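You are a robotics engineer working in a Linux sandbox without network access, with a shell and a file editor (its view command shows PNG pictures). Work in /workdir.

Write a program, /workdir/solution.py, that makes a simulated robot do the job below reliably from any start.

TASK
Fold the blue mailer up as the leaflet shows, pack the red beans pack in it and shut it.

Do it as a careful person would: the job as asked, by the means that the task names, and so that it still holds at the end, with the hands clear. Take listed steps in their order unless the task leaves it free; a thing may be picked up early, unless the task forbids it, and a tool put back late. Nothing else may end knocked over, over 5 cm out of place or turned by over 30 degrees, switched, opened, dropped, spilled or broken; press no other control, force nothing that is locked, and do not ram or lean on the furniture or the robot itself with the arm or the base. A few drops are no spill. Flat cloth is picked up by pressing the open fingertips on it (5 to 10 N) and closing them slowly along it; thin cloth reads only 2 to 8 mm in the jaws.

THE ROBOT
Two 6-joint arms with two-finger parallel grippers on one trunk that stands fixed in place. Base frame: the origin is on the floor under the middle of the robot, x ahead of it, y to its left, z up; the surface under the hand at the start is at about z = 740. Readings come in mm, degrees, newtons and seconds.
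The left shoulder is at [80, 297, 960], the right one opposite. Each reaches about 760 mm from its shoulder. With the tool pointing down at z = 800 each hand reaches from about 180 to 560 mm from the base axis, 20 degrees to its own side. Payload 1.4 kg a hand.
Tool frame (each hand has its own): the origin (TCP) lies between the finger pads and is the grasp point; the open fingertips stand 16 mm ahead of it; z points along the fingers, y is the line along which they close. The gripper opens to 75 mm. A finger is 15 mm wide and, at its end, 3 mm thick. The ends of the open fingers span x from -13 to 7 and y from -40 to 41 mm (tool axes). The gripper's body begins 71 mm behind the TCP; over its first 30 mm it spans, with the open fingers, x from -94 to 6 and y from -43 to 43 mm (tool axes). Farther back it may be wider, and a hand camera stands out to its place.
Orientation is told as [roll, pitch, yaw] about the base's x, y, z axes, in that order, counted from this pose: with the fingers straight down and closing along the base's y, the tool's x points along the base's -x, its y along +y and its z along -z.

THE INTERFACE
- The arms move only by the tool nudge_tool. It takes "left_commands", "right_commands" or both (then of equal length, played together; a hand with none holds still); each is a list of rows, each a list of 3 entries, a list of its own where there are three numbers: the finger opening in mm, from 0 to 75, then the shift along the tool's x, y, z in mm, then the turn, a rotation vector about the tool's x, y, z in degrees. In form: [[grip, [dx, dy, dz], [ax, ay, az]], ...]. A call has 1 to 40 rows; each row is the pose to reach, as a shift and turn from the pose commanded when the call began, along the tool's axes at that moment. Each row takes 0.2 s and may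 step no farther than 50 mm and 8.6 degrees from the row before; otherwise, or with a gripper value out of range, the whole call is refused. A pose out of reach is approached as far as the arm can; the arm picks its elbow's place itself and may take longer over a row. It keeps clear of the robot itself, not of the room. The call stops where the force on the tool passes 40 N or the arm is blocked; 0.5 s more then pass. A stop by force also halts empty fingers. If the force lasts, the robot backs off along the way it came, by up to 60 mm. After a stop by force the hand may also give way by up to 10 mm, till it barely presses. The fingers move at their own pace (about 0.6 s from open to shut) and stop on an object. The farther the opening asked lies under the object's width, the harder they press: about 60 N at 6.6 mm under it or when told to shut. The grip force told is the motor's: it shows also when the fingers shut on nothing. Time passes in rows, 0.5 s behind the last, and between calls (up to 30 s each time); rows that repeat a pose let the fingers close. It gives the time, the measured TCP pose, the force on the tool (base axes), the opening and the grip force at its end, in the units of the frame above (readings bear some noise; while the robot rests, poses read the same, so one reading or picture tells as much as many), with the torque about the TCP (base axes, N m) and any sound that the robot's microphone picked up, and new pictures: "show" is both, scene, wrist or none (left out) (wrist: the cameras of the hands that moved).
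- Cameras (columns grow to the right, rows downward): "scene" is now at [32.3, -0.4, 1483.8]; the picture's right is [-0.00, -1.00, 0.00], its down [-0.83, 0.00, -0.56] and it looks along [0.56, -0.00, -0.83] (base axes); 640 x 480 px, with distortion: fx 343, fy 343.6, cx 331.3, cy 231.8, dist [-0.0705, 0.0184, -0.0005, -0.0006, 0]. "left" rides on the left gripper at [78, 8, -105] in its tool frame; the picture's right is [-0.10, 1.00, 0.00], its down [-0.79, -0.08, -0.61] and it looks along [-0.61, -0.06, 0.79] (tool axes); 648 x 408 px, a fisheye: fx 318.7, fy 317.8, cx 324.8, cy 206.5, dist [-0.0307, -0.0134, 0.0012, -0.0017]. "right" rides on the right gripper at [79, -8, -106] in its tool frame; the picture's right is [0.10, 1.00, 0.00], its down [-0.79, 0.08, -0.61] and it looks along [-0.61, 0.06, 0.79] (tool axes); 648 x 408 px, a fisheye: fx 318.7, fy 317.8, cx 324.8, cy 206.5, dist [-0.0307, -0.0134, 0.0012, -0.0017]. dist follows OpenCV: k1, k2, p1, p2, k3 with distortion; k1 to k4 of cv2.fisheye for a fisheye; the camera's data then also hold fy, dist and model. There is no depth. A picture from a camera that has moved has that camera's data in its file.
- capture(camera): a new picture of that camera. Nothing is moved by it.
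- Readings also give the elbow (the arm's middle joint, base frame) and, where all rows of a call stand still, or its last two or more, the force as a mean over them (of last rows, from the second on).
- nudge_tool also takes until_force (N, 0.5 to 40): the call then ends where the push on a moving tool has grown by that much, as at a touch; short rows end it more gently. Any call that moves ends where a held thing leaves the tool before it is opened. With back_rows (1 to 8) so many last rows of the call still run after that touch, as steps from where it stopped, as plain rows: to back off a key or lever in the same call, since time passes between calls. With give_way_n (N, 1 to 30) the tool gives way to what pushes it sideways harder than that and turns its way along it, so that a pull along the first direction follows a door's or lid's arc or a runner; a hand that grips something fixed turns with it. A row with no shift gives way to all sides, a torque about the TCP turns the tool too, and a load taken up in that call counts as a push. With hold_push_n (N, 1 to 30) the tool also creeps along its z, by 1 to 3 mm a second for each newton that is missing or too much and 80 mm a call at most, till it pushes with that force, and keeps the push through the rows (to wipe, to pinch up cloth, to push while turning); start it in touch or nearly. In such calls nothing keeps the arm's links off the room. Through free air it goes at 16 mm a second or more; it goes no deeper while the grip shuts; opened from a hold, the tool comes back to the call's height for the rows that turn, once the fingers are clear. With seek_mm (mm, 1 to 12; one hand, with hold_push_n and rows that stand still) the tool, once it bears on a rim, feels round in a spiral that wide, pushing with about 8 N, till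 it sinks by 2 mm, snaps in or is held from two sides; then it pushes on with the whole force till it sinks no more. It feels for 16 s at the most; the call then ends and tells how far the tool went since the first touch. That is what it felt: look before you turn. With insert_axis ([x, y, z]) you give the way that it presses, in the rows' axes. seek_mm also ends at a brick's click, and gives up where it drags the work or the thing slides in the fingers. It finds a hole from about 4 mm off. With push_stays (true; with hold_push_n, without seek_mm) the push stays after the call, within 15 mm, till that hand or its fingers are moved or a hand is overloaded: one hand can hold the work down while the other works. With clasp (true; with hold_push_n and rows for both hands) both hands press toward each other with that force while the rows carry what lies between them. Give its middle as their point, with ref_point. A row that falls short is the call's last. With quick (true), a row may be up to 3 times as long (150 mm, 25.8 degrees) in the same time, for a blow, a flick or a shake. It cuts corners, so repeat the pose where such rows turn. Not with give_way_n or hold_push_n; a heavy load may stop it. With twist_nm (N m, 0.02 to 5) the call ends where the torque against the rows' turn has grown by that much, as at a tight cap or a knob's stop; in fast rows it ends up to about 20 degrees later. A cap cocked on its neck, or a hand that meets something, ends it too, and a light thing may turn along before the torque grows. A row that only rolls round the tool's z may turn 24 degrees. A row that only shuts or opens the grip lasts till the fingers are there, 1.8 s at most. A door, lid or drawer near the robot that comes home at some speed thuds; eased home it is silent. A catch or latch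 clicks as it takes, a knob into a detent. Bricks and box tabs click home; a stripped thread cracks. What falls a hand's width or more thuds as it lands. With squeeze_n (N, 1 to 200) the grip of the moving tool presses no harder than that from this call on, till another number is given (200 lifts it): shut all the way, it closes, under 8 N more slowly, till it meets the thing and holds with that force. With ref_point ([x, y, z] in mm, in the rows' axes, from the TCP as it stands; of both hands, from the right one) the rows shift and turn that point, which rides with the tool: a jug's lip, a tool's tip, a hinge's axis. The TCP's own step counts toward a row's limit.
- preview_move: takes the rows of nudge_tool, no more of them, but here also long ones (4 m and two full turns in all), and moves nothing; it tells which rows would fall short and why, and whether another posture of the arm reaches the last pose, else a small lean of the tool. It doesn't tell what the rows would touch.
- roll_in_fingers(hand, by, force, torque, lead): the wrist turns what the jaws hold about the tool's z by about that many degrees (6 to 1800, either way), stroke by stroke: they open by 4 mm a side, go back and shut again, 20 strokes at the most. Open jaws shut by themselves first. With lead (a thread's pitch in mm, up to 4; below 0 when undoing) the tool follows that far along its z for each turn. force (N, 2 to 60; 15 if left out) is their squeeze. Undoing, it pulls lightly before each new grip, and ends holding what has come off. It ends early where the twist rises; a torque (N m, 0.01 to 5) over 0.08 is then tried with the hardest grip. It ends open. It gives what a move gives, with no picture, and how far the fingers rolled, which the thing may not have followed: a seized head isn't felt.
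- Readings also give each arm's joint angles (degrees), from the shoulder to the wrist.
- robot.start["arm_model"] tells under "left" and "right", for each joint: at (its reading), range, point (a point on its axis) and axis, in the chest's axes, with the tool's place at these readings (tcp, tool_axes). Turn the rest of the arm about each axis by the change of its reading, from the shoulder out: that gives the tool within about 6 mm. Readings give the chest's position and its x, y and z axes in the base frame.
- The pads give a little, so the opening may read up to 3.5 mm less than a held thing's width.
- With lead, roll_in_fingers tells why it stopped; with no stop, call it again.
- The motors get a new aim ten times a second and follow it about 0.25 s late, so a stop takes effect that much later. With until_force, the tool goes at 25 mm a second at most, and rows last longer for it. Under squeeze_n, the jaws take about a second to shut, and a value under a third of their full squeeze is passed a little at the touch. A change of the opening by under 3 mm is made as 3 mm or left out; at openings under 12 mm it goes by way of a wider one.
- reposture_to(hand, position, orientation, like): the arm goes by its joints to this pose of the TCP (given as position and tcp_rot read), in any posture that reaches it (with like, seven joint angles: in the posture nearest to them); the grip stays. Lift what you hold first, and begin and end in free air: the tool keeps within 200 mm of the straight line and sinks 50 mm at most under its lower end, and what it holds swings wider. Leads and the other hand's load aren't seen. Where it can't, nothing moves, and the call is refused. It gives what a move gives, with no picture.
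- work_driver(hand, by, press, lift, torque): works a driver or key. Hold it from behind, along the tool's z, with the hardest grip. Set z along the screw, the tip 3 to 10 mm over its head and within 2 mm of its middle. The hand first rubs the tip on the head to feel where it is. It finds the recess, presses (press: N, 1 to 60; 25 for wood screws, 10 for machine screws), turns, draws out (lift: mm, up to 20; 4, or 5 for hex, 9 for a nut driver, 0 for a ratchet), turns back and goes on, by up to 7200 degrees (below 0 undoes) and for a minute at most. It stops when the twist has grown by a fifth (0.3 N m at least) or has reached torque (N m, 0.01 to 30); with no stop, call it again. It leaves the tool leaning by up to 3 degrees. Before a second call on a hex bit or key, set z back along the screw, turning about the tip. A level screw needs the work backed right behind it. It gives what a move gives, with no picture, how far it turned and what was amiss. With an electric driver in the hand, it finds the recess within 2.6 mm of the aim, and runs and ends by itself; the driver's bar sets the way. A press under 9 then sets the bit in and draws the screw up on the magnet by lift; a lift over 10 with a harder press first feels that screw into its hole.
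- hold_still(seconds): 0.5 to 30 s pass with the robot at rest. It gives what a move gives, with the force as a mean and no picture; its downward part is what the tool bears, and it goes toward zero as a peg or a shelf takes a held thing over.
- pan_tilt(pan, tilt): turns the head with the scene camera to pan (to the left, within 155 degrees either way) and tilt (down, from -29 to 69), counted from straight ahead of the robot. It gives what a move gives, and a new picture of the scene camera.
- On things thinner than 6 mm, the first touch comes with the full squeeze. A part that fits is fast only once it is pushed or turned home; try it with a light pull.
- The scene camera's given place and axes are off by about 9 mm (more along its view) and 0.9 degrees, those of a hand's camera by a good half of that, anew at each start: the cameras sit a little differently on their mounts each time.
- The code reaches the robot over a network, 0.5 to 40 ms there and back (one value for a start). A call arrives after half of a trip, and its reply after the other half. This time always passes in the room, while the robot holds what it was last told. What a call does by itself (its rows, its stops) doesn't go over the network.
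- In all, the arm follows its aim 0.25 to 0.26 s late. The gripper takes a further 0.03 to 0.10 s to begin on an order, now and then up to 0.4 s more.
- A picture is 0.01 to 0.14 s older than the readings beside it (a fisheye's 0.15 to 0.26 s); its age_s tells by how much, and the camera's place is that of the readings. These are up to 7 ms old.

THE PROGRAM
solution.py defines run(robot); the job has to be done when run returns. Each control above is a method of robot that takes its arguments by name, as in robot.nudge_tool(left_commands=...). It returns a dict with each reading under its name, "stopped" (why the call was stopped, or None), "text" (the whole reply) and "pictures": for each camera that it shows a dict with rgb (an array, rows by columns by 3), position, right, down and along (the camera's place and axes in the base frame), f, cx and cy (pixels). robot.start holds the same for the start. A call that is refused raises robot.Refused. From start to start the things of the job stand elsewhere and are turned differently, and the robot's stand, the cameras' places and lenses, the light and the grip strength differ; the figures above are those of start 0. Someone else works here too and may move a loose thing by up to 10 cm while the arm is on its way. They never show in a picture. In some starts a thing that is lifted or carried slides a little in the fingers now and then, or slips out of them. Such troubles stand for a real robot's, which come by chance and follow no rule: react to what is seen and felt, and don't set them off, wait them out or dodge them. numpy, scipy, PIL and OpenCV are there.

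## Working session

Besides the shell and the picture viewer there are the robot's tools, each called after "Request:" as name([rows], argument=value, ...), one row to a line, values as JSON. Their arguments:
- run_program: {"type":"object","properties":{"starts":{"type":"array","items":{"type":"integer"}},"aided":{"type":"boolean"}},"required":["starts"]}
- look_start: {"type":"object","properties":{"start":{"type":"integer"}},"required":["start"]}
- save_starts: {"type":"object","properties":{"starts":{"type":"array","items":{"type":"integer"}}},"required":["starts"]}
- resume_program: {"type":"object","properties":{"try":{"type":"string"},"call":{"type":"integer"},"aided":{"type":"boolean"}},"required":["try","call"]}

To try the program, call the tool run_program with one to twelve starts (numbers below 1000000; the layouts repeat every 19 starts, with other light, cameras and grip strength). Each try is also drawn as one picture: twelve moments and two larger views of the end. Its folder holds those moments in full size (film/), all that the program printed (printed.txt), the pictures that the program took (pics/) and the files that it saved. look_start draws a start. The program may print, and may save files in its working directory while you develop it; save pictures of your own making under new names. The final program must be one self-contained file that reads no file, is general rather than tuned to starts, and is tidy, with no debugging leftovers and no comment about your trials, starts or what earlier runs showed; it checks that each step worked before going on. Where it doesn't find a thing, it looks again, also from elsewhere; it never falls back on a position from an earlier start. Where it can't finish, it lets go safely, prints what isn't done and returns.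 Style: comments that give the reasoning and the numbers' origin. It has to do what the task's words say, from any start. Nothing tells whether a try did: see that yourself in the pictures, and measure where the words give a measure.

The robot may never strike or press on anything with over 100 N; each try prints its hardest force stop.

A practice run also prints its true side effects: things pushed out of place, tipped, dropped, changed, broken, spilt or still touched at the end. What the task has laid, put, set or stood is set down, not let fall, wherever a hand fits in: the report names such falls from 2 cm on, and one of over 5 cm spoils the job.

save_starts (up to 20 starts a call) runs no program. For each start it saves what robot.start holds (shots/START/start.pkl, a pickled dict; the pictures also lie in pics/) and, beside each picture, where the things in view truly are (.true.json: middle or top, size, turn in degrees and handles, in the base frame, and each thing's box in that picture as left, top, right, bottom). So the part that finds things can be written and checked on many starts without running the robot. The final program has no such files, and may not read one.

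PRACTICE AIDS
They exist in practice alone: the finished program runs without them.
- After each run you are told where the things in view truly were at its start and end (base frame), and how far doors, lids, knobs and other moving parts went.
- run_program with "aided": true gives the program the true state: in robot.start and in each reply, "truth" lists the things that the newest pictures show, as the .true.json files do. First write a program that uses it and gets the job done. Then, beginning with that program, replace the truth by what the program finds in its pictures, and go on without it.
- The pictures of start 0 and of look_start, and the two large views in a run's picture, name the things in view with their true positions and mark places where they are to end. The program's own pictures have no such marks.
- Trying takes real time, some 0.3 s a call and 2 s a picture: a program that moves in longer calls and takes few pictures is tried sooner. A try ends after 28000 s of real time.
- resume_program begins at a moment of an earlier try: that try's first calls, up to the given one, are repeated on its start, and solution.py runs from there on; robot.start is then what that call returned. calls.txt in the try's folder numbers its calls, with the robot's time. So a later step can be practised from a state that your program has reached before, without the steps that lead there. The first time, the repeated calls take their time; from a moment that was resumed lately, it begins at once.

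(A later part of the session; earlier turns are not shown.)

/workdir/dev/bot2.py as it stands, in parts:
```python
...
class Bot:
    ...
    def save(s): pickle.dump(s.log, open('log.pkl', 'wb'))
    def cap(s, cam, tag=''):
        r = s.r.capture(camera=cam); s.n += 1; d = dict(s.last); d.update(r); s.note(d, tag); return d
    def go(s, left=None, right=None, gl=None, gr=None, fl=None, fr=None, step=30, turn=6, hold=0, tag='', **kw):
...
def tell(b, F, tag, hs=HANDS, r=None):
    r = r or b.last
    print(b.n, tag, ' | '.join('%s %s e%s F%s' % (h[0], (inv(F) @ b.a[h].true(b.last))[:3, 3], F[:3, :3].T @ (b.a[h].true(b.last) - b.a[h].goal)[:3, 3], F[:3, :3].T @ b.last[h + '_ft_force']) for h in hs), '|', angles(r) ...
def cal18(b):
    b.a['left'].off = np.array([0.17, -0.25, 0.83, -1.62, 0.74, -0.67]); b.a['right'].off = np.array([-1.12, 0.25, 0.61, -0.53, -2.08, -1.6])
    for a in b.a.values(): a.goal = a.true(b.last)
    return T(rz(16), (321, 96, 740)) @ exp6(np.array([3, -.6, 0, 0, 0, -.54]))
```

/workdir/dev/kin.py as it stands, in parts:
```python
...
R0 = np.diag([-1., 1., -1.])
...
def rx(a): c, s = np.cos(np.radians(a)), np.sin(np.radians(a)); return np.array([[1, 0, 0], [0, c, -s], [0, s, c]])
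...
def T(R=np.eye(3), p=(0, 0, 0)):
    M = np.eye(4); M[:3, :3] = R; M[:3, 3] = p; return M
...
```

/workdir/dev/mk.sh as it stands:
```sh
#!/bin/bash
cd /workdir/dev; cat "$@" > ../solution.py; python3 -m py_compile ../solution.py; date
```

```bash
cd /workdir/dev
cat > e3.py <<'EOF'
def run(robot):
    b = Bot(robot); F = cal18(b); t0 = time.time()
    try: work(b, F)
    finally: b.save(); print('real', time.time() - t0)
def cs(a): return np.cos(np.radians(a)), np.sin(np.radians(a))
def work(b, F):
    L = lambda p, t=-35: F @ T(rx(t) @ R0, p)
    g = 40; W = F[:3, :3]
    Rr = lambda p, t=35, g=g: F @ T(rx(t) @ R0, np.array(p) + (0, 0, -4.)) @ T(p=(0, g / 2, 0))
    f = lambda a, P=4, Q=1: W @ (0, P * cs(a)[0] + Q * cs(a)[1], -P * cs(a)[1] + Q * cs(a)[0])
    arc = lambda a, r, t, y0=-164, g=g, z0=.5: Rr((0, y0 - r * cs(a)[0], z0 + r * cs(a)[1]), t, g)
    def push(a, r, d, t, y0=-164, z0=1.5, g=g):
        if a < 90 - t: return Rr((0, y0 - r * cs(a)[0] + d * cs(t)[1], z0 + r * cs(a)[1] - d * cs(t)[0]), t, g)
        return arc(a, r - d, t, y0, g, z0)
    b.go(L((0, 20, 60)), Rr((0, -242, 60), 8), gl=0, gr=g); b.go(L((0, 20, 2)), Rr((0, -242, 0), 8), step=10); b.go(fl=(0, 0, -16), fr=(0, 0, -3))
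    b.go(right=Rr((0, -227, 0), 8), step=5); b.go(fr=W @ (0, 6, -2))
    A = np.arange(5, 61, 5)
    b.go(right=[arc(a, 64, 8 - .6 * a) for a in A], fr=[f(a, 6, 2 * min(a / 30, 1)) for a in A])
    b.go(right=[arc(45, 64, -20), arc(35, 70, -10), arc(30, 85, 5), Rr((0, -236, 8), 20)], fr=[f(45, 5, 0), (0, 0, 0)], show='scene'); tell(b, F, 'free', ['right'])
    for a0, a1 in ((25, 95), (105, 145), (155, 165), (170, 180)):
        A = np.arange(a0, a1 + 1, 10)
        b.go(right=[push(a, 64, 15, 20, z0=1.5 + a / 25) for a in A], fr=[f(a, 1, 2) for a in A]); tell(b, F, 'roll%d' % a1, ['right'])
    b.go(fr=(0, 0, -6), show='wrist'); tell(b, F, 'press', ['right']); b.cap('scene')
    b.last = b.r.hold_still(seconds=5)
    b.go(right=[push(a, 64, 15, 20, z0=1.5 + a / 25) for a in np.arange(170, 80, -15)] + [Rr((0, -185, 50), 20)], fr=(0, 0, 0), gr=75); tell(b, F, 'free', ['right'])
    g = 75
    b.go(right=[Rr((0, -180, 30), 10, g), Rr((0, -178, 1), 10, g)], step=10); b.go(right=Rr((0, -168, 1), 10, g), fr=W @ (0, 5, 0), step=5); tell(b, F, 'at fold', ['right'])
    for a0, a1 in ((5, 35), (45, 65), (75, 95)):
        A = np.arange(a0, a1 + 1, 10)
        b.go(right=[push(a + 5 * (1 - a / 90), 68 - a / 25, 6 + a / 10, 10 + a / 6, -98, g=g) for a in A], fr=[f(a, 5 * (1 - a / 90), 2) for a in A]); tell(b, F, 'root%d' % a1, ['right'])
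    b.cap('scene'); b.cap('right')
    for g, t, z in ((50, 25, 47), (45, 10, 40), (42, 0, 28), (30, 0, 22), (20, 0, 20), (12, 0, 20), (5, 0, 20)):
        b.go(right=Rr((0, -100, z), t, max(g, 10)), gr=g, fr=W @ (0, 2, 0), hold=2, squeeze_n=15); tell(b, F, 'pinch%d %s %s' % (g, b.last['right_opening'], b.last['right_finger_force']), ['right'])
    b.cap('right')
    b.go(gr=40, fr=(0, 0, 0), hold=3); b.go(right=Rr((0, -115, 100), 0, 40), show='both'); tell(b, F, 'free', ['right'])
EOF
./mk.sh kin.py bot2.py e3.py
```

```text
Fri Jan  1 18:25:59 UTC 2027
```

Request:
run_program(starts=[18], aided=true)

```text
start 18: the program ran to its end; ended at 47 s after 32 calls; force stops 0; side effects: kit box is still touched; picture: runs/012_start18/film.png
truly, at the start (base frame, mm): blue mailer middle [321.0, 96.0, 741.0], turned -74.0 degrees; red beans pack middle [412.0, -306.0, 758.0], turned -111.0 degrees; blue mailer inside top [325.0, 97.0, 743.0], turned -74.0 degrees; carrying knob middle [332.0, -491.0, 755.0], turned -90.0 degrees; blue mailer left outer wall middle [287.0, 221.0, 741.0], turned to -0.0 degrees (shut 90.0, open 0.0); toothpick cup middle [352.0, -571.0, 774.0], turned -90.0 degrees; blue mailer front wall middle [239.0, 73.0, 741.0], turned to 0.0 degrees (shut 90.0, open 0.0); blue mailer left front ear middle [209.0, 188.0, 741.0], turned to -0.0 degrees (shut 90.0, open 0.0); blue mailer back wall middle [404.0, 119.0, 741.0], turned to -0.0 degrees (shut 90.0, open 0.0); blue mailer left back ear middle [371.0, 233.0, 741.0], turned to 0.0 degrees (shut 90.0, open 0.0); blue mailer left wall top middle [277.0, 255.0, 741.0], turned to 0.0 degrees (shut 90.0, open 0.0); cayenne shaker middle [422.0, -501.0, 774.0],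 turned -90.0 degrees; blue mailer left inner wall middle [268.0, 288.0, 741.0], turned to 0.0 degrees (shut 90.0, open 0.0); blue mailer right outer wall middle [356.0, -29.0, 741.0], turned to -0.0 degrees (shut 90.0, open 0.0); blue mailer lid middle [485.0, 141.0, 741.0], turned to -0.0 degrees (shut 90.0, open 0.0); blue mailer left lid wing middle [455.0, 247.0, 741.0], turned to 0.0 degrees (shut 90.0, open 0.0)
truly, at the end (base frame, mm): blue mailer middle [322.0, 99.0, 741.0], turned -75.0 degrees; red beans pack middle [412.0, -306.0, 758.0], turned -111.0 degrees; blue mailer inside top [326.0, 100.0, 743.0], turned -75.0 degrees; blue mailer right inner wall middle [352.0, -12.0, 808.0], turned to 93.2 degrees (shut 90.0, open 0.0); blue mailer right wall top middle [359.0, -37.0, 792.0], turned to 12.4 degrees (shut 90.0, open 0.0); blue mailer right outer wall middle [353.0, -16.0, 766.0], turned to 49.3 degrees (shut 90.0, open 0.0); blue mailer front wall middle [240.0, 76.0, 742.0], turned to 0.0 degrees (shut 90.0, open 0.0); blue mailer back wall middle [404.0, 122.0, 742.0], turned to 0.0 degrees (shut 90.0, open 0.0); blue mailer left outer wall middle [287.0, 224.0, 742.0], turned to 0.1 degrees (shut 90.0, open 0.0); blue mailer left front ear middle [209.0, 191.0, 742.0], turned to 0.0 degrees (shut 90.0, open 0.0); blue mailer left back ear middle [371.0, 236.0, 742.0], turned to 0.1 degrees (shut 90.0, open 0.0); blue mailer left wall top middle [278.0, 258.0, 742.0], turned to 0.0 degrees (shut 90.0, open 0.0); blue mailer right back ear middle [434.0, 7.0, 742.0], turned to 0.0 degrees (shut 90.0, open 0.0); blue mailer right front ear middle [272.0, -38.0, 742.0], turned to 0.0 degrees (shut 90.0, open 0.0); blue mailer left inner wall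 middle [269.0, 291.0, 742.0], turned to -0.0 degrees (shut 90.0, open 0.0); blue mailer lid middle [485.0, 144.0, 742.0], turned to -0.0 degrees (shut 90.0, open 0.0)
truly, parts that move: blue mailer left outer wall turns from 90 (shut) to 0 (open) degrees: -0 at the start, -0 to 0.1 on the way, 0.1 at the end; blue mailer front wall turns from 90 (shut) to 0 (open) degrees: 0 at the start, 0 to 0 on the way, 0 at the end; blue mailer left front ear turns from 90 (shut) to 0 (open) degrees: -0 at the start, -0 to -0 on the way, 0 at the end; blue mailer back wall turns from 90 (shut) to 0 (open) degrees: -0 at the start, -0 to -0 on the way, 0 at the end; blue mailer left back ear turns from 90 (shut) to 0 (open) degrees: 0 at the start, 0 to 0.1 on the way, 0.1 at the end; blue mailer left wall top turns from 90 (shut) to 0 (open) degrees: 0 at the start, 0 to 0 on the way, 0 at the end; blue mailer left inner wall turns from 90 (shut) to 0 (open) degrees: 0 at the start, 0 to 0 on the way, -0 at the end; blue mailer right outer wall turns from 90 (shut) to 0 (open) degrees: -0 at the start, -0 to 92.4 on the way, 49.3 at the end
7 free r [  -2.5 -217.9    9. ] e[-2.5 -0.7 -1.9] F[-1.1  0.4  1.8] | M[322.0, 98.0, 741.0] -75.0 t0 riw=14 rwt=6
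8 roll95 r [  -3.4 -147.2   54.7] e[-3.4 -6.2 -2.2] F[-3.7 -4.9  0.2] | M[322.0, 98.0, 741.0] -75.0 t0 riw=46 rwt=23 row=13
9 roll145 r [  -3.  -117.2   31.1] e[ -3.  -12.2  -7.1] F[-4.1 -3.6  1.8] | M[322.0, 98.0, 741.0] -75.0 t0 riw=120 row=3 rwt=21
10 roll165 r [  -2.7 -110.    18.8] e[ -2.7 -12.1  -4.8] F[ 0.5 -1.3  2.5] | M[322.0, 98.0, 741.0] -75.0 t0 riw=144 rwt=19
11 roll180 r [  -3. -108.   10.] e[ -3.  -11.8  -1.6] F[ 0.4 -1.7  4.7] | M[322.0, 98.0, 741.0] -75.0 t0 riw=154 rwt=24
12 press r [  -3.3 -107.6    8.8] e[ -3.3 -11.4  -2.8] F[-2.4 -3.5  8.5] | M[322.0, 98.0, 741.0] -75.0 t0 riw=154 rwt=26
14 free r [  -0.6 -167.9   49.9] e[-0.6 -1.7 -2.9] F[ 2.7  0.7 -2.1] | M[322.0, 98.0, 741.0] -75.0 t0 riw=91 rwt=12
16 at fold r [  -0.3 -125.3    5.2] e[-0.3  5.7  1.7] F[-4.4 -6.2  1.2] | M[322.0, 99.0, 741.0] -75.0 t0 riw=91 rwt=12
17 root35 r [   0.6 -119.6   34.5] e[ 0.6 -7.8 -5.2] F[-0.4 -4.6 -2. ] | M[322.0, 99.0, 741.0] -75.0 t0 riw=91 row=23 rwt=12
18 root65 r [  0.3 -86.7  58.7] e[ 0.3 -2.  -0.4] F[-1.6 -2.7 -0.4] | M[322.0, 99.0, 741.0] -75.0 t0 riw=91 rwt=12 row=61
19 root95 r [  0.2 -59.8  64.2] e[0.2 0.5 1.9] F[ 2.4 -1.7  2.2] | M[322.0, 99.0, 741.0] -75.0 t0 riw=91 rwt=12 row=91
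22 pinch50 57.8 0.3 r [ -1.7 -78.1  50.4] e[-1.7 -0.8 -3.1] F[-3.7 -1.6  1.3] | M[322.0, 99.0, 741.0] -75.0 t0 riw=98 rwt=11 row=78
23 pinch45 43.1 0.6 r [ -1.1 -72.   43.2] e[-1.1  5.9  3.2] F[-4.3 -4.8 -0.3] | M[322.0, 99.0, 741.0] -75.0 t0 riw=106 rwt=13 row=92
24 pinch42 42.6 1.1 r [  0.3 -72.3  30.4] e[0.3 6.7 6.4] F[-4.4 -5.   2.1] | M[322.0, 99.0, 741.0] -75.0 t0 riw=120 row=92 rwt=15
25 pinch30 28.3 1.1 r [  0.7 -80.8  22.1] e[0.7 4.2 4.1] F[3.8 0.7 2.8] | M[322.0, 99.0, 741.0] -75.0 t0 riw=137 row=90 rwt=17
26 pinch20 19.9 0.8 r [  0.8 -85.7  17.8] e[0.8 4.3 1.8] F[2.9 1.6 0.8] | M[322.0, 99.0, 741.0] -75.0 t0 riw=146 row=89 rwt=18
27 pinch12 11.6 0.9 r [  0.8 -89.5  17. ] e[0.8 4.5 1. ] F[ 0.3 -0.6 -0.7] | M[322.0, 99.0, 741.0] -75.0 t0 row=89 riw=154 rwt=19
28 pinch5 5.3 58.2 r [  0.7 -92.   16.8] e[0.7 3.  0.8] F[2.9 1.8 0.8] | M[322.0, 99.0, 741.0] -75.0 t0 row=90 riw=154 rwt=26
31 free r [  2.1 -97.   95.8] e[ 2.1 -2.  -0.2] F[ 4.6  2.  -0.2] | M[322.0, 99.0, 741.0] -75.0 t0 riw=93 rwt=12 row=49
real 115.45925831794739
```

```bash
cd /workdir; ls; ls dev runs; cat dev/kin.py; cat dev/bot2.py
```

```text
__pycache__
dev
pics
runs
shots
solution.py
start0
dev:
all0.png
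all1.png
avg.npy
base0.py
bot.py
bot2.py
cal18.pkl
e1.py
e2.py
e3.py
kin.py
leaf.png
mk.sh
p.sh
t.py
util.py
v.png
vis.py

runs:
002_start0
003_start18
004_start18
005_start18
006_start18
007_start18
008_start18
009_start18
010_start18
011_start18
012_start18
import numpy as np, cv2
from scipy.spatial.transform import Rotation as Rot
np.set_printoptions(suppress=True, precision=1, linewidth=200)
R0 = np.diag([-1., 1., -1.])
def rpy(r, p, y): return Rot.from_euler('xyz', [r, p, y], degrees=True).as_matrix() @ R0
def torpy(R): return Rot.from_matrix(R @ R0).as_euler('xyz', degrees=True)
def rx(a): c, s = np.cos(np.radians(a)), np.sin(np.radians(a)); return np.array([[1, 0, 0], [0, c, -s], [0, s, c]])
def ry(a): c, s = np.cos(np.radians(a)), np.sin(np.radians(a)); return np.array([[c, 0, s], [0, 1, 0], [-s, 0, c]])
def rz(a): c, s = np.cos(np.radians(a)), np.sin(np.radians(a)); return np.array([[c, -s, 0], [s, c, 0], [0, 0, 1]])
def T(R=np.eye(3), p=(0, 0, 0)):
    M = np.eye(4); M[:3, :3] = R; M[:3, 3] = p; return M
def inv(M): return T(M[:3, :3].T, -M[:3, :3].T @ M[:3, 3])
def app(M, P): return np.asarray(P, float) @ M[:3, :3].T + M[:3, 3]
def exp6(v): return T(Rot.from_rotvec(v[3:], degrees=True).as_matrix(), v[:3])
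def log6(M): return np.r_[M[:3, 3], Rot.from_matrix(M[:3, :3]).as_rotvec(degrees=True)]
SIDE = {'left': 1., 'right': -1.}
LO = np.array([-148, -88, 2, -88, 2, -118.]); HI = np.array([173, 118, 175, 88, 178, 118.])
G = dict(z=960., r=20., a=264., b=245., c=60., d=73.9, e=166.4, f=44.)
def links(h, q, G=G):
    s = SIDE[h]
    A = T(rz(-s * q[0]), (60, 300 * s, G['z']))
    B = A @ T(ry(q[1]), (G['r'], 0, 0))
    C = B @ T(ry(q[2]), (0, 0, G['a']))
    D = C @ T(ry(q[3]), (-G['c'], 0, G['b']))
    E = D @ T(rx(-s * (q[4] - 90)), (0, 0, G['d']))
    F = E @ T(rz(-s * q[5]))
    return [A, B, C, D, E, F, F @ T(p=(G['f'], 0, G['e']))]
def fk(h, q): return links(h, q)[-1]
def ik(h, M):
    s = SIDE[h]
    W = app(M, (-G['f'], 0, -G['e'])) - (60, 300 * s, G['z'])
    yaw = np.degrees(np.arctan2(W[1], W[0])); Ra = rz(-yaw)
    W = Ra @ W; z = Ra @ M[:3, 2]
    q5 = 90 + s * np.degrees(np.arcsin(np.clip(z[1], -1, 1)))
    tot = np.degrees(np.arctan2(z[0], z[2])) % 360
    u = W[0] - G['r'] - G['d'] * np.sin(np.radians(tot)); v = W[2] - G['d'] * np.cos(np.radians(tot))
    L2 = np.hypot(G['b'], G['c']); c = (u * u + v * v - G['a'] ** 2 - L2 ** 2) / (2 * G['a'] * L2)
    if abs(c) > 1: return np.full(6, np.nan)
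    el = np.arccos(c)
    q2 = np.degrees(np.arctan2(u, v) - np.arctan2(L2 * np.sin(el), G['a'] + L2 * np.cos(el)))
    q3 = np.degrees(el + np.arctan2(G['c'], G['b']))
    Rr = (ry(tot) @ rx(-s * (q5 - 90))).T @ Ra @ M[:3, :3]
    return np.array([-s * yaw, q2, q3, tot - q2 - q3, q5, -s * np.degrees(np.arctan2(Rr[1, 0], Rr[0, 0]))])
def margin(h, M):
    q = ik(h, M)
    return -99. if np.isnan(q[0]) else float(min((q - LO).min(), (HI - q).min()))
def joints(r, h): return np.array(r[h + '_joint angles'], float)[[0, 1, 3, 4, 5, 6]]
def pose(r, h): return T(rpy(*r[h + '_tcp_rot']), r[h + '_position'])
def campose(c):
    U, _, V = np.linalg.svd(np.c_[c['right'], c['down'], c['along']]); return T(U @ V, c['position'])
def project(c, C, P):
    X = app(inv(C), P); k = c['dist']
    if c['model'] == 'fisheye':
        r = np.hypot(X[..., 0], X[..., 1]) + 1e-9; t = np.arctan2(r, X[..., 2]); t2 = np.minimum(t * t, 2.2)
        m = t * (1 + t2 * (k[0] + t2 * (k[1] + t2 * (k[2] + t2 * k[3])))) / r
        x, y = X[..., 0] * m, X[..., 1] * m
    else:
        zz = np.maximum(X[..., 2], 1.); a, b = X[..., 0] / zz, X[..., 1] / zz; r2 = np.minimum(a * a + b * b, 3.)
        m = 1 + r2 * (k[0] + r2 * (k[1] + r2 * k[4]))
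        x = a * m + 2 * k[2] * a * b + k[3] * (r2 + 2 * a * a); y = b * m + k[2] * (r2 + 2 * b * b) + 2 * k[3] * a * b
    return np.stack([c['cx'] + c['f'] * x, c['cy'] + c['fy'] * y], -1)
def rays(c, uv):
    uv = np.asarray(uv, float).reshape(-1, 2); x = (uv[:, 0] - c['cx']) / c['f']; y = (uv[:, 1] - c['cy']) / c['fy']; k = c['dist']
    if c['model'] == 'fisheye':
        d = np.hypot(x, y) + 1e-9; t = d.copy()
        for _ in range(8): t2 = t * t; t = d / (1 + t2 * (k[0] + t2 * (k[1] + t2 * (k[2] + t2 * k[3]))))
        return np.c_[np.sin(t) * x / d, np.sin(t) * y / d, np.cos(t)]
    u = cv2.undistortPoints(np.c_[x, y].reshape(-1, 1, 2), np.eye(3), np.array(k, float)).reshape(-1, 2)
    v = np.c_[u, np.ones(len(u))]; return v / np.linalg.norm(v, axis=1, keepdims=True)
def onplane(c, C, uv, z):
    d = rays(c, uv) @ C[:3, :3].T; return C[:3, 3] + d * ((z - C[2, 3]) / d[:, 2])[:, None]
AXIS = [2, 1, 1, 1, 0, 2]
def jac(h, q, point=(0, 0, 0)):
    L = links(h, q); s = SIDE[h]; p = app(L[-1], point); J = np.zeros((6, 6))
    for i, sg in enumerate([-s, 1, 1, 1, -s, -s]):
        a = L[i][:3, AXIS[i]] * sg; J[:3, i] = np.cross(a, p - L[i][:3, 3]) / 1000; J[3:, i] = a
    return J
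import time, pickle
HANDS = ('left', 'right')
TIP = np.array([0.5, 0, 16.])
LAG = np.array([.22, .7, .6, .42, .42, .38])
KP = np.array([80, 80, 80, 10, 10, 10.])
def between(A, B, t):
    return T(A[:3, :3] @ Rot.from_rotvec(t * Rot.from_matrix(A[:3, :3].T @ B[:3, :3]).as_rotvec()).as_matrix(), A[:3, 3] + t * (B[:3, 3] - A[:3, 3]))
class Arm:
    def __init__(s, h, r):
        s.h = h; s.cmd = pose(r, h); s.off = np.zeros(6); s.g = float(r[h + '_opening']); s.way = np.zeros(6); s.trim = np.zeros(6)
        s.goal = s.true(r); s.F = np.zeros(3)
    def q(s, r): return ik(s.h, pose(r, s.h)) + s.off
    def true(s, r): return fk(s.h, s.q(r)) @ T(p=TIP)
    def joints(s, M): return ik(s.h, M @ T(p=-TIP))
    def command(s, M, F):
        q = s.joints(M); dq = q - s.joints(s.goal)
        s.way = np.clip(s.way + dq / .15, -1, 1); s.goal, s.F = M, F
        c = q - s.off + LAG * s.way + s.trim + np.degrees(jac(s.h, q, TIP)[:3].T @ F / KP)
        if np.isnan(c).any() or min((c - LO).min(), (HI - c).min()) < .5: raise RuntimeError('out of reach %s %s %s' % (s.h, M[:3, 3], c))
        return fk(s.h, c)
class Bot:
    def __init__(s, robot):
        s.r = robot; s.last = robot.start; s.log = []; s.n = 0
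        s.a = {h: Arm(h, s.last) for h in HANDS}; s.note(robot.start, 'start')
    def note(s, r, tag):
        d = {k: v for k, v in r.items() if k != 'text'}; d['cmd'] = {h: s.a[h].cmd for h in HANDS}; d['goal'] = {h: s.a[h].goal for h in HANDS}; d['true'] = {h: s.a[h].true(s.last) for h in HANDS}; d['tag'] = tag; d['n'] = s.n; s.log.append(d)
    def save(s): pickle.dump(s.log, open('log.pkl', 'wb'))
    def cap(s, cam, tag=''):
        r = s.r.capture(camera=cam); s.n += 1; d = dict(s.last); d.update(r); s.note(d, tag); return d
    def go(s, left=None, right=None, gl=None, gr=None, fl=None, fr=None, step=30, turn=6, hold=0, tag='', **kw):
        way = {}; force = {}
        for h, w, g, f in (('left', left, gl, fl), ('right', right, gr, fr)):
            a = s.a[h]
            if g is not None: a.g = float(g)
            if w is None and g is None and f is None: continue
            w = [a.goal] if w is None else ([w] if isinstance(w, np.ndarray) else w)
            f = np.atleast_2d(a.F if f is None else np.array(f, float)); way[h] = [a.goal] + list(w); force[h] = [a.F] + list(f)
        m = max(len(w) for w in [*way.values(), *force.values()])
        for w in [*way.values(), *force.values()]: w += [w[-1]] * (m - len(w))
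        path = {h: [] for h in way}
        for i in range(1, m):
            n = max([1] + [int(np.ceil(np.linalg.norm(f[i] - f[i - 1]) / 2.5)) for f in force.values()])
            for w in way.values():
                v = log6(inv(w[i - 1]) @ w[i]); n = max(n, int(np.ceil(max(np.linalg.norm(v[:3]) / step, np.linalg.norm(v[3:]) / turn))))
            for h, w in way.items():
                for k in range(1, n + 1):
                    t = k / n
                    path[h].append(s.a[h].command(between(w[i - 1], w[i], k / n), force[h][i - 1] * (1 - t) + force[h][i] * t))
        for h in path: path[h] += [path[h][-1]] * hold
        N = len(next(iter(path.values()))); show = kw.pop('show', None)
        for a in range(0, N, 40):
            args = {}
            for h in path:
                args[h + '_commands'] = [[s.a[h].g, v[:3].tolist(), v[3:].tolist()] for v in (log6(inv(s.a[h].cmd) @ M) for M in path[h][a:a + 40])]
            if show and a + 40 >= N: args['show'] = show
            s.last = r = s.r.nudge_tool(**args, **kw); s.n += 1
            for h in path: s.a[h].cmd = path[h][a:a + 40][-1] if not r['stopped'] else pose(r, h)
            s.note(r, tag)
            if r['stopped']:
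                print(tag, 'STOP', r['stopped'])
                for h in path: s.a[h].goal = s.a[h].true(r); s.a[h].F = np.zeros(3)
                break
            for l in r['text'].split('\n'):
                if 'short' in l or 'sound' in l: print(tag, l)
        return r
def things(r): return {t['name'].replace('blue mailer ', ''): t for t in r['truth']}
def mailer(r):
    m = things(r)['blue mailer']; return T(rz(m['yaw'] + 90), (m['centre'][0], m['centre'][1], 740))
def angles(r):
    t = things(r); m = t.get('blue mailer')
    return ('M%s %s t%s ' % (m['centre'], m['yaw'], m['tilt']) if m else '') + ' '.join('%s=%d' % (''.join(w[0] for w in k.split()), round(v['now'])) for k, v in t.items() if 'now' in v and abs(v['now']) > .6)
def tell(b, F, tag, hs=HANDS, r=None):
    r = r or b.last
    print(b.n, tag, ' | '.join('%s %s e%s F%s' % (h[0], (inv(F) @ b.a[h].true(b.last))[:3, 3], F[:3, :3].T @ (b.a[h].true(b.last) - b.a[h].goal)[:3, 3], F[:3, :3].T @ b.last[h + '_ft_force']) for h in hs), '|', angles(r))
def cal18(b):
    b.a['left'].off = np.array([0.17, -0.25, 0.83, -1.62, 0.74, -0.67]); b.a['right'].off = np.array([-1.12, 0.25, 0.61, -0.53, -2.08, -1.6])
    for a in b.a.values(): a.goal = a.true(b.last)
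    return T(rz(16), (321, 96, 740)) @ exp6(np.array([3, -.6, 0, 0, 0, -.54]))
```

```bash
cd /workdir; cat dev/e3.py; cat dev/vis.py; cat dev/util.py; cat dev/mk.sh dev/p.sh
```

```text
def run(robot):
    b = Bot(robot); F = cal18(b); t0 = time.time()
    try: work(b, F)
    finally: b.save(); print('real', time.time() - t0)
def cs(a): return np.cos(np.radians(a)), np.sin(np.radians(a))
def work(b, F):
    L = lambda p, t=-35: F @ T(rx(t) @ R0, p)
    g = 40; W = F[:3, :3]
    Rr = lambda p, t=35, g=g: F @ T(rx(t) @ R0, np.array(p) + (0, 0, -4.)) @ T(p=(0, g / 2, 0))
    f = lambda a, P=4, Q=1: W @ (0, P * cs(a)[0] + Q * cs(a)[1], -P * cs(a)[1] + Q * cs(a)[0])
    arc = lambda a, r, t, y0=-164, g=g, z0=.5: Rr((0, y0 - r * cs(a)[0], z0 + r * cs(a)[1]), t, g)
    def push(a, r, d, t, y0=-164, z0=1.5, g=g):
        if a < 90 - t: return Rr((0, y0 - r * cs(a)[0] + d * cs(t)[1], z0 + r * cs(a)[1] - d * cs(t)[0]), t, g)
        return arc(a, r - d, t, y0, g, z0)
    b.go(L((0, 20, 60)), Rr((0, -242, 60), 8), gl=0, gr=g); b.go(L((0, 20, 2)), Rr((0, -242, 0), 8), step=10); b.go(fl=(0, 0, -16), fr=(0, 0, -3))
    b.go(right=Rr((0, -227, 0), 8), step=5); b.go(fr=W @ (0, 6, -2))
    A = np.arange(5, 61, 5)
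    b.go(right=[arc(a, 64, 8 - .6 * a) for a in A], fr=[f(a, 6, 2 * min(a / 30, 1)) for a in A])
    b.go(right=[arc(45, 64, -20), arc(35, 70, -10), arc(30, 85, 5), Rr((0, -236, 8), 20)], fr=[f(45, 5, 0), (0, 0, 0)], show='scene'); tell(b, F, 'free', ['right'])
    for a0, a1 in ((25, 95), (105, 145), (155, 165), (170, 180)):
        A = np.arange(a0, a1 + 1, 10)
        b.go(right=[push(a, 64, 15, 20, z0=1.5 + a / 25) for a in A], fr=[f(a, 1, 2) for a in A]); tell(b, F, 'roll%d' % a1, ['right'])
    b.go(fr=(0, 0, -6), show='wrist'); tell(b, F, 'press', ['right']); b.cap('scene')
    b.last = b.r.hold_still(seconds=5)
    b.go(right=[push(a, 64, 15, 20, z0=1.5 + a / 25) for a in np.arange(170, 80, -15)] + [Rr((0, -185, 50), 20)], fr=(0, 0, 0), gr=75); tell(b, F, 'free', ['right'])
    g = 75
    b.go(right=[Rr((0, -180, 30), 10, g), Rr((0, -178, 1), 10, g)], step=10); b.go(right=Rr((0, -168, 1), 10, g), fr=W @ (0, 5, 0), step=5); tell(b, F, 'at fold', ['right'])
    for a0, a1 in ((5, 35), (45, 65), (75, 95)):
        A = np.arange(a0, a1 + 1, 10)
        b.go(right=[push(a + 5 * (1 - a / 90), 68 - a / 25, 6 + a / 10, 10 + a / 6, -98, g=g) for a in A], fr=[f(a, 5 * (1 - a / 90), 2) for a in A]); tell(b, F, 'root%d' % a1, ['right'])
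    b.cap('scene'); b.cap('right')
    for g, t, z in ((50, 25, 47), (45, 10, 40), (42, 0, 28), (30, 0, 22), (20, 0, 20), (12, 0, 20), (5, 0, 20)):
        b.go(right=Rr((0, -100, z), t, max(g, 10)), gr=g, fr=W @ (0, 2, 0), hold=2, squeeze_n=15); tell(b, F, 'pinch%d %s %s' % (g, b.last['right_opening'], b.last['right_finger_force']), ['right'])
    b.cap('right')
    b.go(gr=40, fr=(0, 0, 0), hold=3); b.go(right=Rr((0, -115, 100), 0, 40), show='both'); tell(b, F, 'free', ['right'])
from scipy.ndimage import map_coordinates
CARD = 2.8
HALF = [(-116.7, 12.1), (-116.6, 94.5), None, (-114.2, 97.5), (-112.9, 119.7), (-98.7, 144.4), (-61.3, 144.4), None, (-55.0, 144.8), (-54.9, 161.9), None, (-51.0, 163.9), (-47.9, 227.3), None, (-46.3, 228.5), (-38.2, 228.5), None, (-17.1, 228.5), (17.1, 228.5), None, (38.2, 228.5), (46.3, 228.5), None, (47.9, 227.3), (51.0, 163.9), None, (54.9, 161.9), (55.0, 144.8), None, (61.3, 144.4), (98.7, 144.4), (112.9, 119.7), (114.1, 100.5), None, (123.7, 101.8), (130.9, 113.2), (141.7, 124.5), (163.5, 140.2), (195.5, 140.3), (213.2, 90.8), None, (223.2, 81.9), (258.0, 81.8), (267.5, 78.7), (274.2, 71.7), (277.5, 62.0), (277.6, 0.0)]
def samples(half, gap=5.):
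    P, N = [], []
    for a, b in zip(half, half[1:]):
        if a is None or b is None: continue
        a, b = np.array(a, float), np.array(b, float); l = np.linalg.norm(b - a); n = int(round((l - 2) / gap))
        for k in range(n):
            p = a + (b - a) * (k + .5) / n; d = (b - a) / l
            for s in (1, -1): P.append((p[0], s * p[1], 0)); N.append((-d[1], s * d[0], 0))
    return np.array(P), np.array(N)
def blueness(c):
    if 'blue' not in c:
        im = cv2.GaussianBlur(c['rgb'].astype(np.float32), (0, 0), .7)
        c['blue'] = (im[..., 2] - im[..., 0]) / (im[..., 2] + im[..., 0] + 25); c['diff'] = im[..., 2] - im[..., 0]; c['lum'] = im.max(2)
    return c['blue']
def at(img, uv): return map_coordinates(img, [uv[..., 1], uv[..., 0]], order=1, cval=0.)
def edges(c, C, P, N, reach):
    blue = blueness(c); P = P.copy()
    P[:, 2] = np.where(((C[:3, 3] - P) * N).sum(1) > 0, 0.6, CARD)
    uv = project(c, C, P); t = project(c, C, P + np.cross(N, (0, 0, 1.))) - uv
    n = np.c_[-t[:, 1], t[:, 0]]; n /= np.linalg.norm(n, axis=1, keepdims=True) + 1e-9
    n *= np.sign(((project(c, C, P + N) - uv) * n).sum(1))[:, None]
    k = np.arange(-reach - 3, reach + 3.1, .5); U = uv[:, None] + k[None, :, None] * n[:, None]
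    B, D = at(blue, U), at(c['diff'], U)
    ok = (B[:, :-12] > .15) & (B[:, 12:] < -.06) & (at(c['lum'], U)[:, 12:] > 70)
    g = (D[:, 4:-8] - D[:, 8:-4]) * ok
    i = np.argmax(g * (1 - .3 * np.abs(k[6:-6]) / reach), 1); r = np.arange(len(P)); good = g[r, i] > 10
    j = np.clip(i[:, None] + np.arange(-4, 5), 0, g.shape[1] - 1); w = np.maximum(np.take_along_axis(D[:, 5:-7] - D[:, 7:-5], j, 1), 0) ** 2 + 1e-9
    off = (w * k[6:-6][j]).sum(1) / w.sum(1)
    return P[good], (uv + off[:, None] * n)[good], n[good], good
def fit_camera(c, C, P, N, reaches=(24, 12, 6, 3, 2)):
    for reach in reaches:
        Q, uv, n, good = edges(c, C, P, N, reach)
        if len(Q) < 20: return C, 0, 9, None
        for _ in range(4):
            f = lambda X: ((project(c, X, Q) - uv) * n).sum(1)
            e = f(C); J = np.stack([(f(C @ exp6(d * .01)) - e) / .01 for d in np.eye(6)], 1)
            w = 1 / (1 + (e / (reach / 4)) ** 2); H = J.T @ (J * w[:, None])
            C = C @ exp6(-np.linalg.solve(H + 1e-3 * np.eye(6), J.T @ (w * e)))
    return C, int((abs(e) < 1).sum()), float(np.median(abs(e))), H
def coarse(c, C, P, N, span=7):
    blue = blueness(c); m = cv2.GaussianBlur((blue > .2).astype(np.float32), (0, 0), 3); w = cv2.GaussianBlur(((blue < -.08) & (c['lum'] > 70)).astype(np.float32), (0, 0), 3)
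    best = (-1e9, None); d = np.radians(1) * c['f']; g = np.stack(np.meshgrid(*[np.arange(-span, span + .1, 1.)] * 2), -1).reshape(-1, 2)
    for roll in np.arange(-span, span + .1, 2.):
        X = C @ exp6(np.array([0, 0, 0, 0, 0, roll])); a, b = project(c, X, P[::3] - 6 * N[::3]), project(c, X, P[::3] + 6 * N[::3])
        s = (at(m, a + d * g[:, None]) * at(w, b + d * g[:, None])).sum(1); i = np.argmax(s)
        if s[i] > best[0]: best = (s[i], X @ exp6(np.array([0, 0, 0, g[i, 1], -g[i, 0], 0])))
    return best[1]
import sys, json, pickle, glob; sys.path.insert(0, '/workdir/dev')
from kin import *
from PIL import Image
def loadpic(p):
    c = json.load(open(p + '.json')); c['rgb'] = np.array(Image.open(p + '.png').convert('RGB')); return c
def topview(c, C, F, x0, x1, y0, y1, k=2, z=0):
    xs = np.arange(x1, x0, -1 / k); ys = np.arange(y1, y0, -1 / k)
    X, Y = np.meshgrid(xs, ys, indexing='ij'); uv = project(c, C, app(F, np.stack([X, Y, 0 * X + z], -1))).astype(np.float32)
    return cv2.remap(c['rgb'], uv[..., 0], uv[..., 1], cv2.INTER_CUBIC)
def sheet(ims, cols, out='/workdir/dev/v.png', labels=None):
    h = max(i.shape[0] for i in ims); w = max(i.shape[1] for i in ims); n = (len(ims) + cols - 1) // cols
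    W = np.zeros((h * n, w * cols, 3), np.uint8)
    for i, im in enumerate(ims):
        im = np.ascontiguousarray(im).copy()
        if labels: cv2.putText(im, str(labels[i]), (3, 14), 0, .5, (255, 0, 255), 1, cv2.LINE_AA)
        W[h * (i // cols):h * (i // cols) + im.shape[0], w * (i % cols):w * (i % cols) + im.shape[1]] = im
    Image.fromarray(W).save(out)
#!/bin/bash
cd /workdir/dev; cat "$@" > ../solution.py; python3 -m py_compile ../solution.py; date
#!/bin/bash
d=$(ls -d /workdir/runs/* | tail -1); cat $d/printed.txt
```

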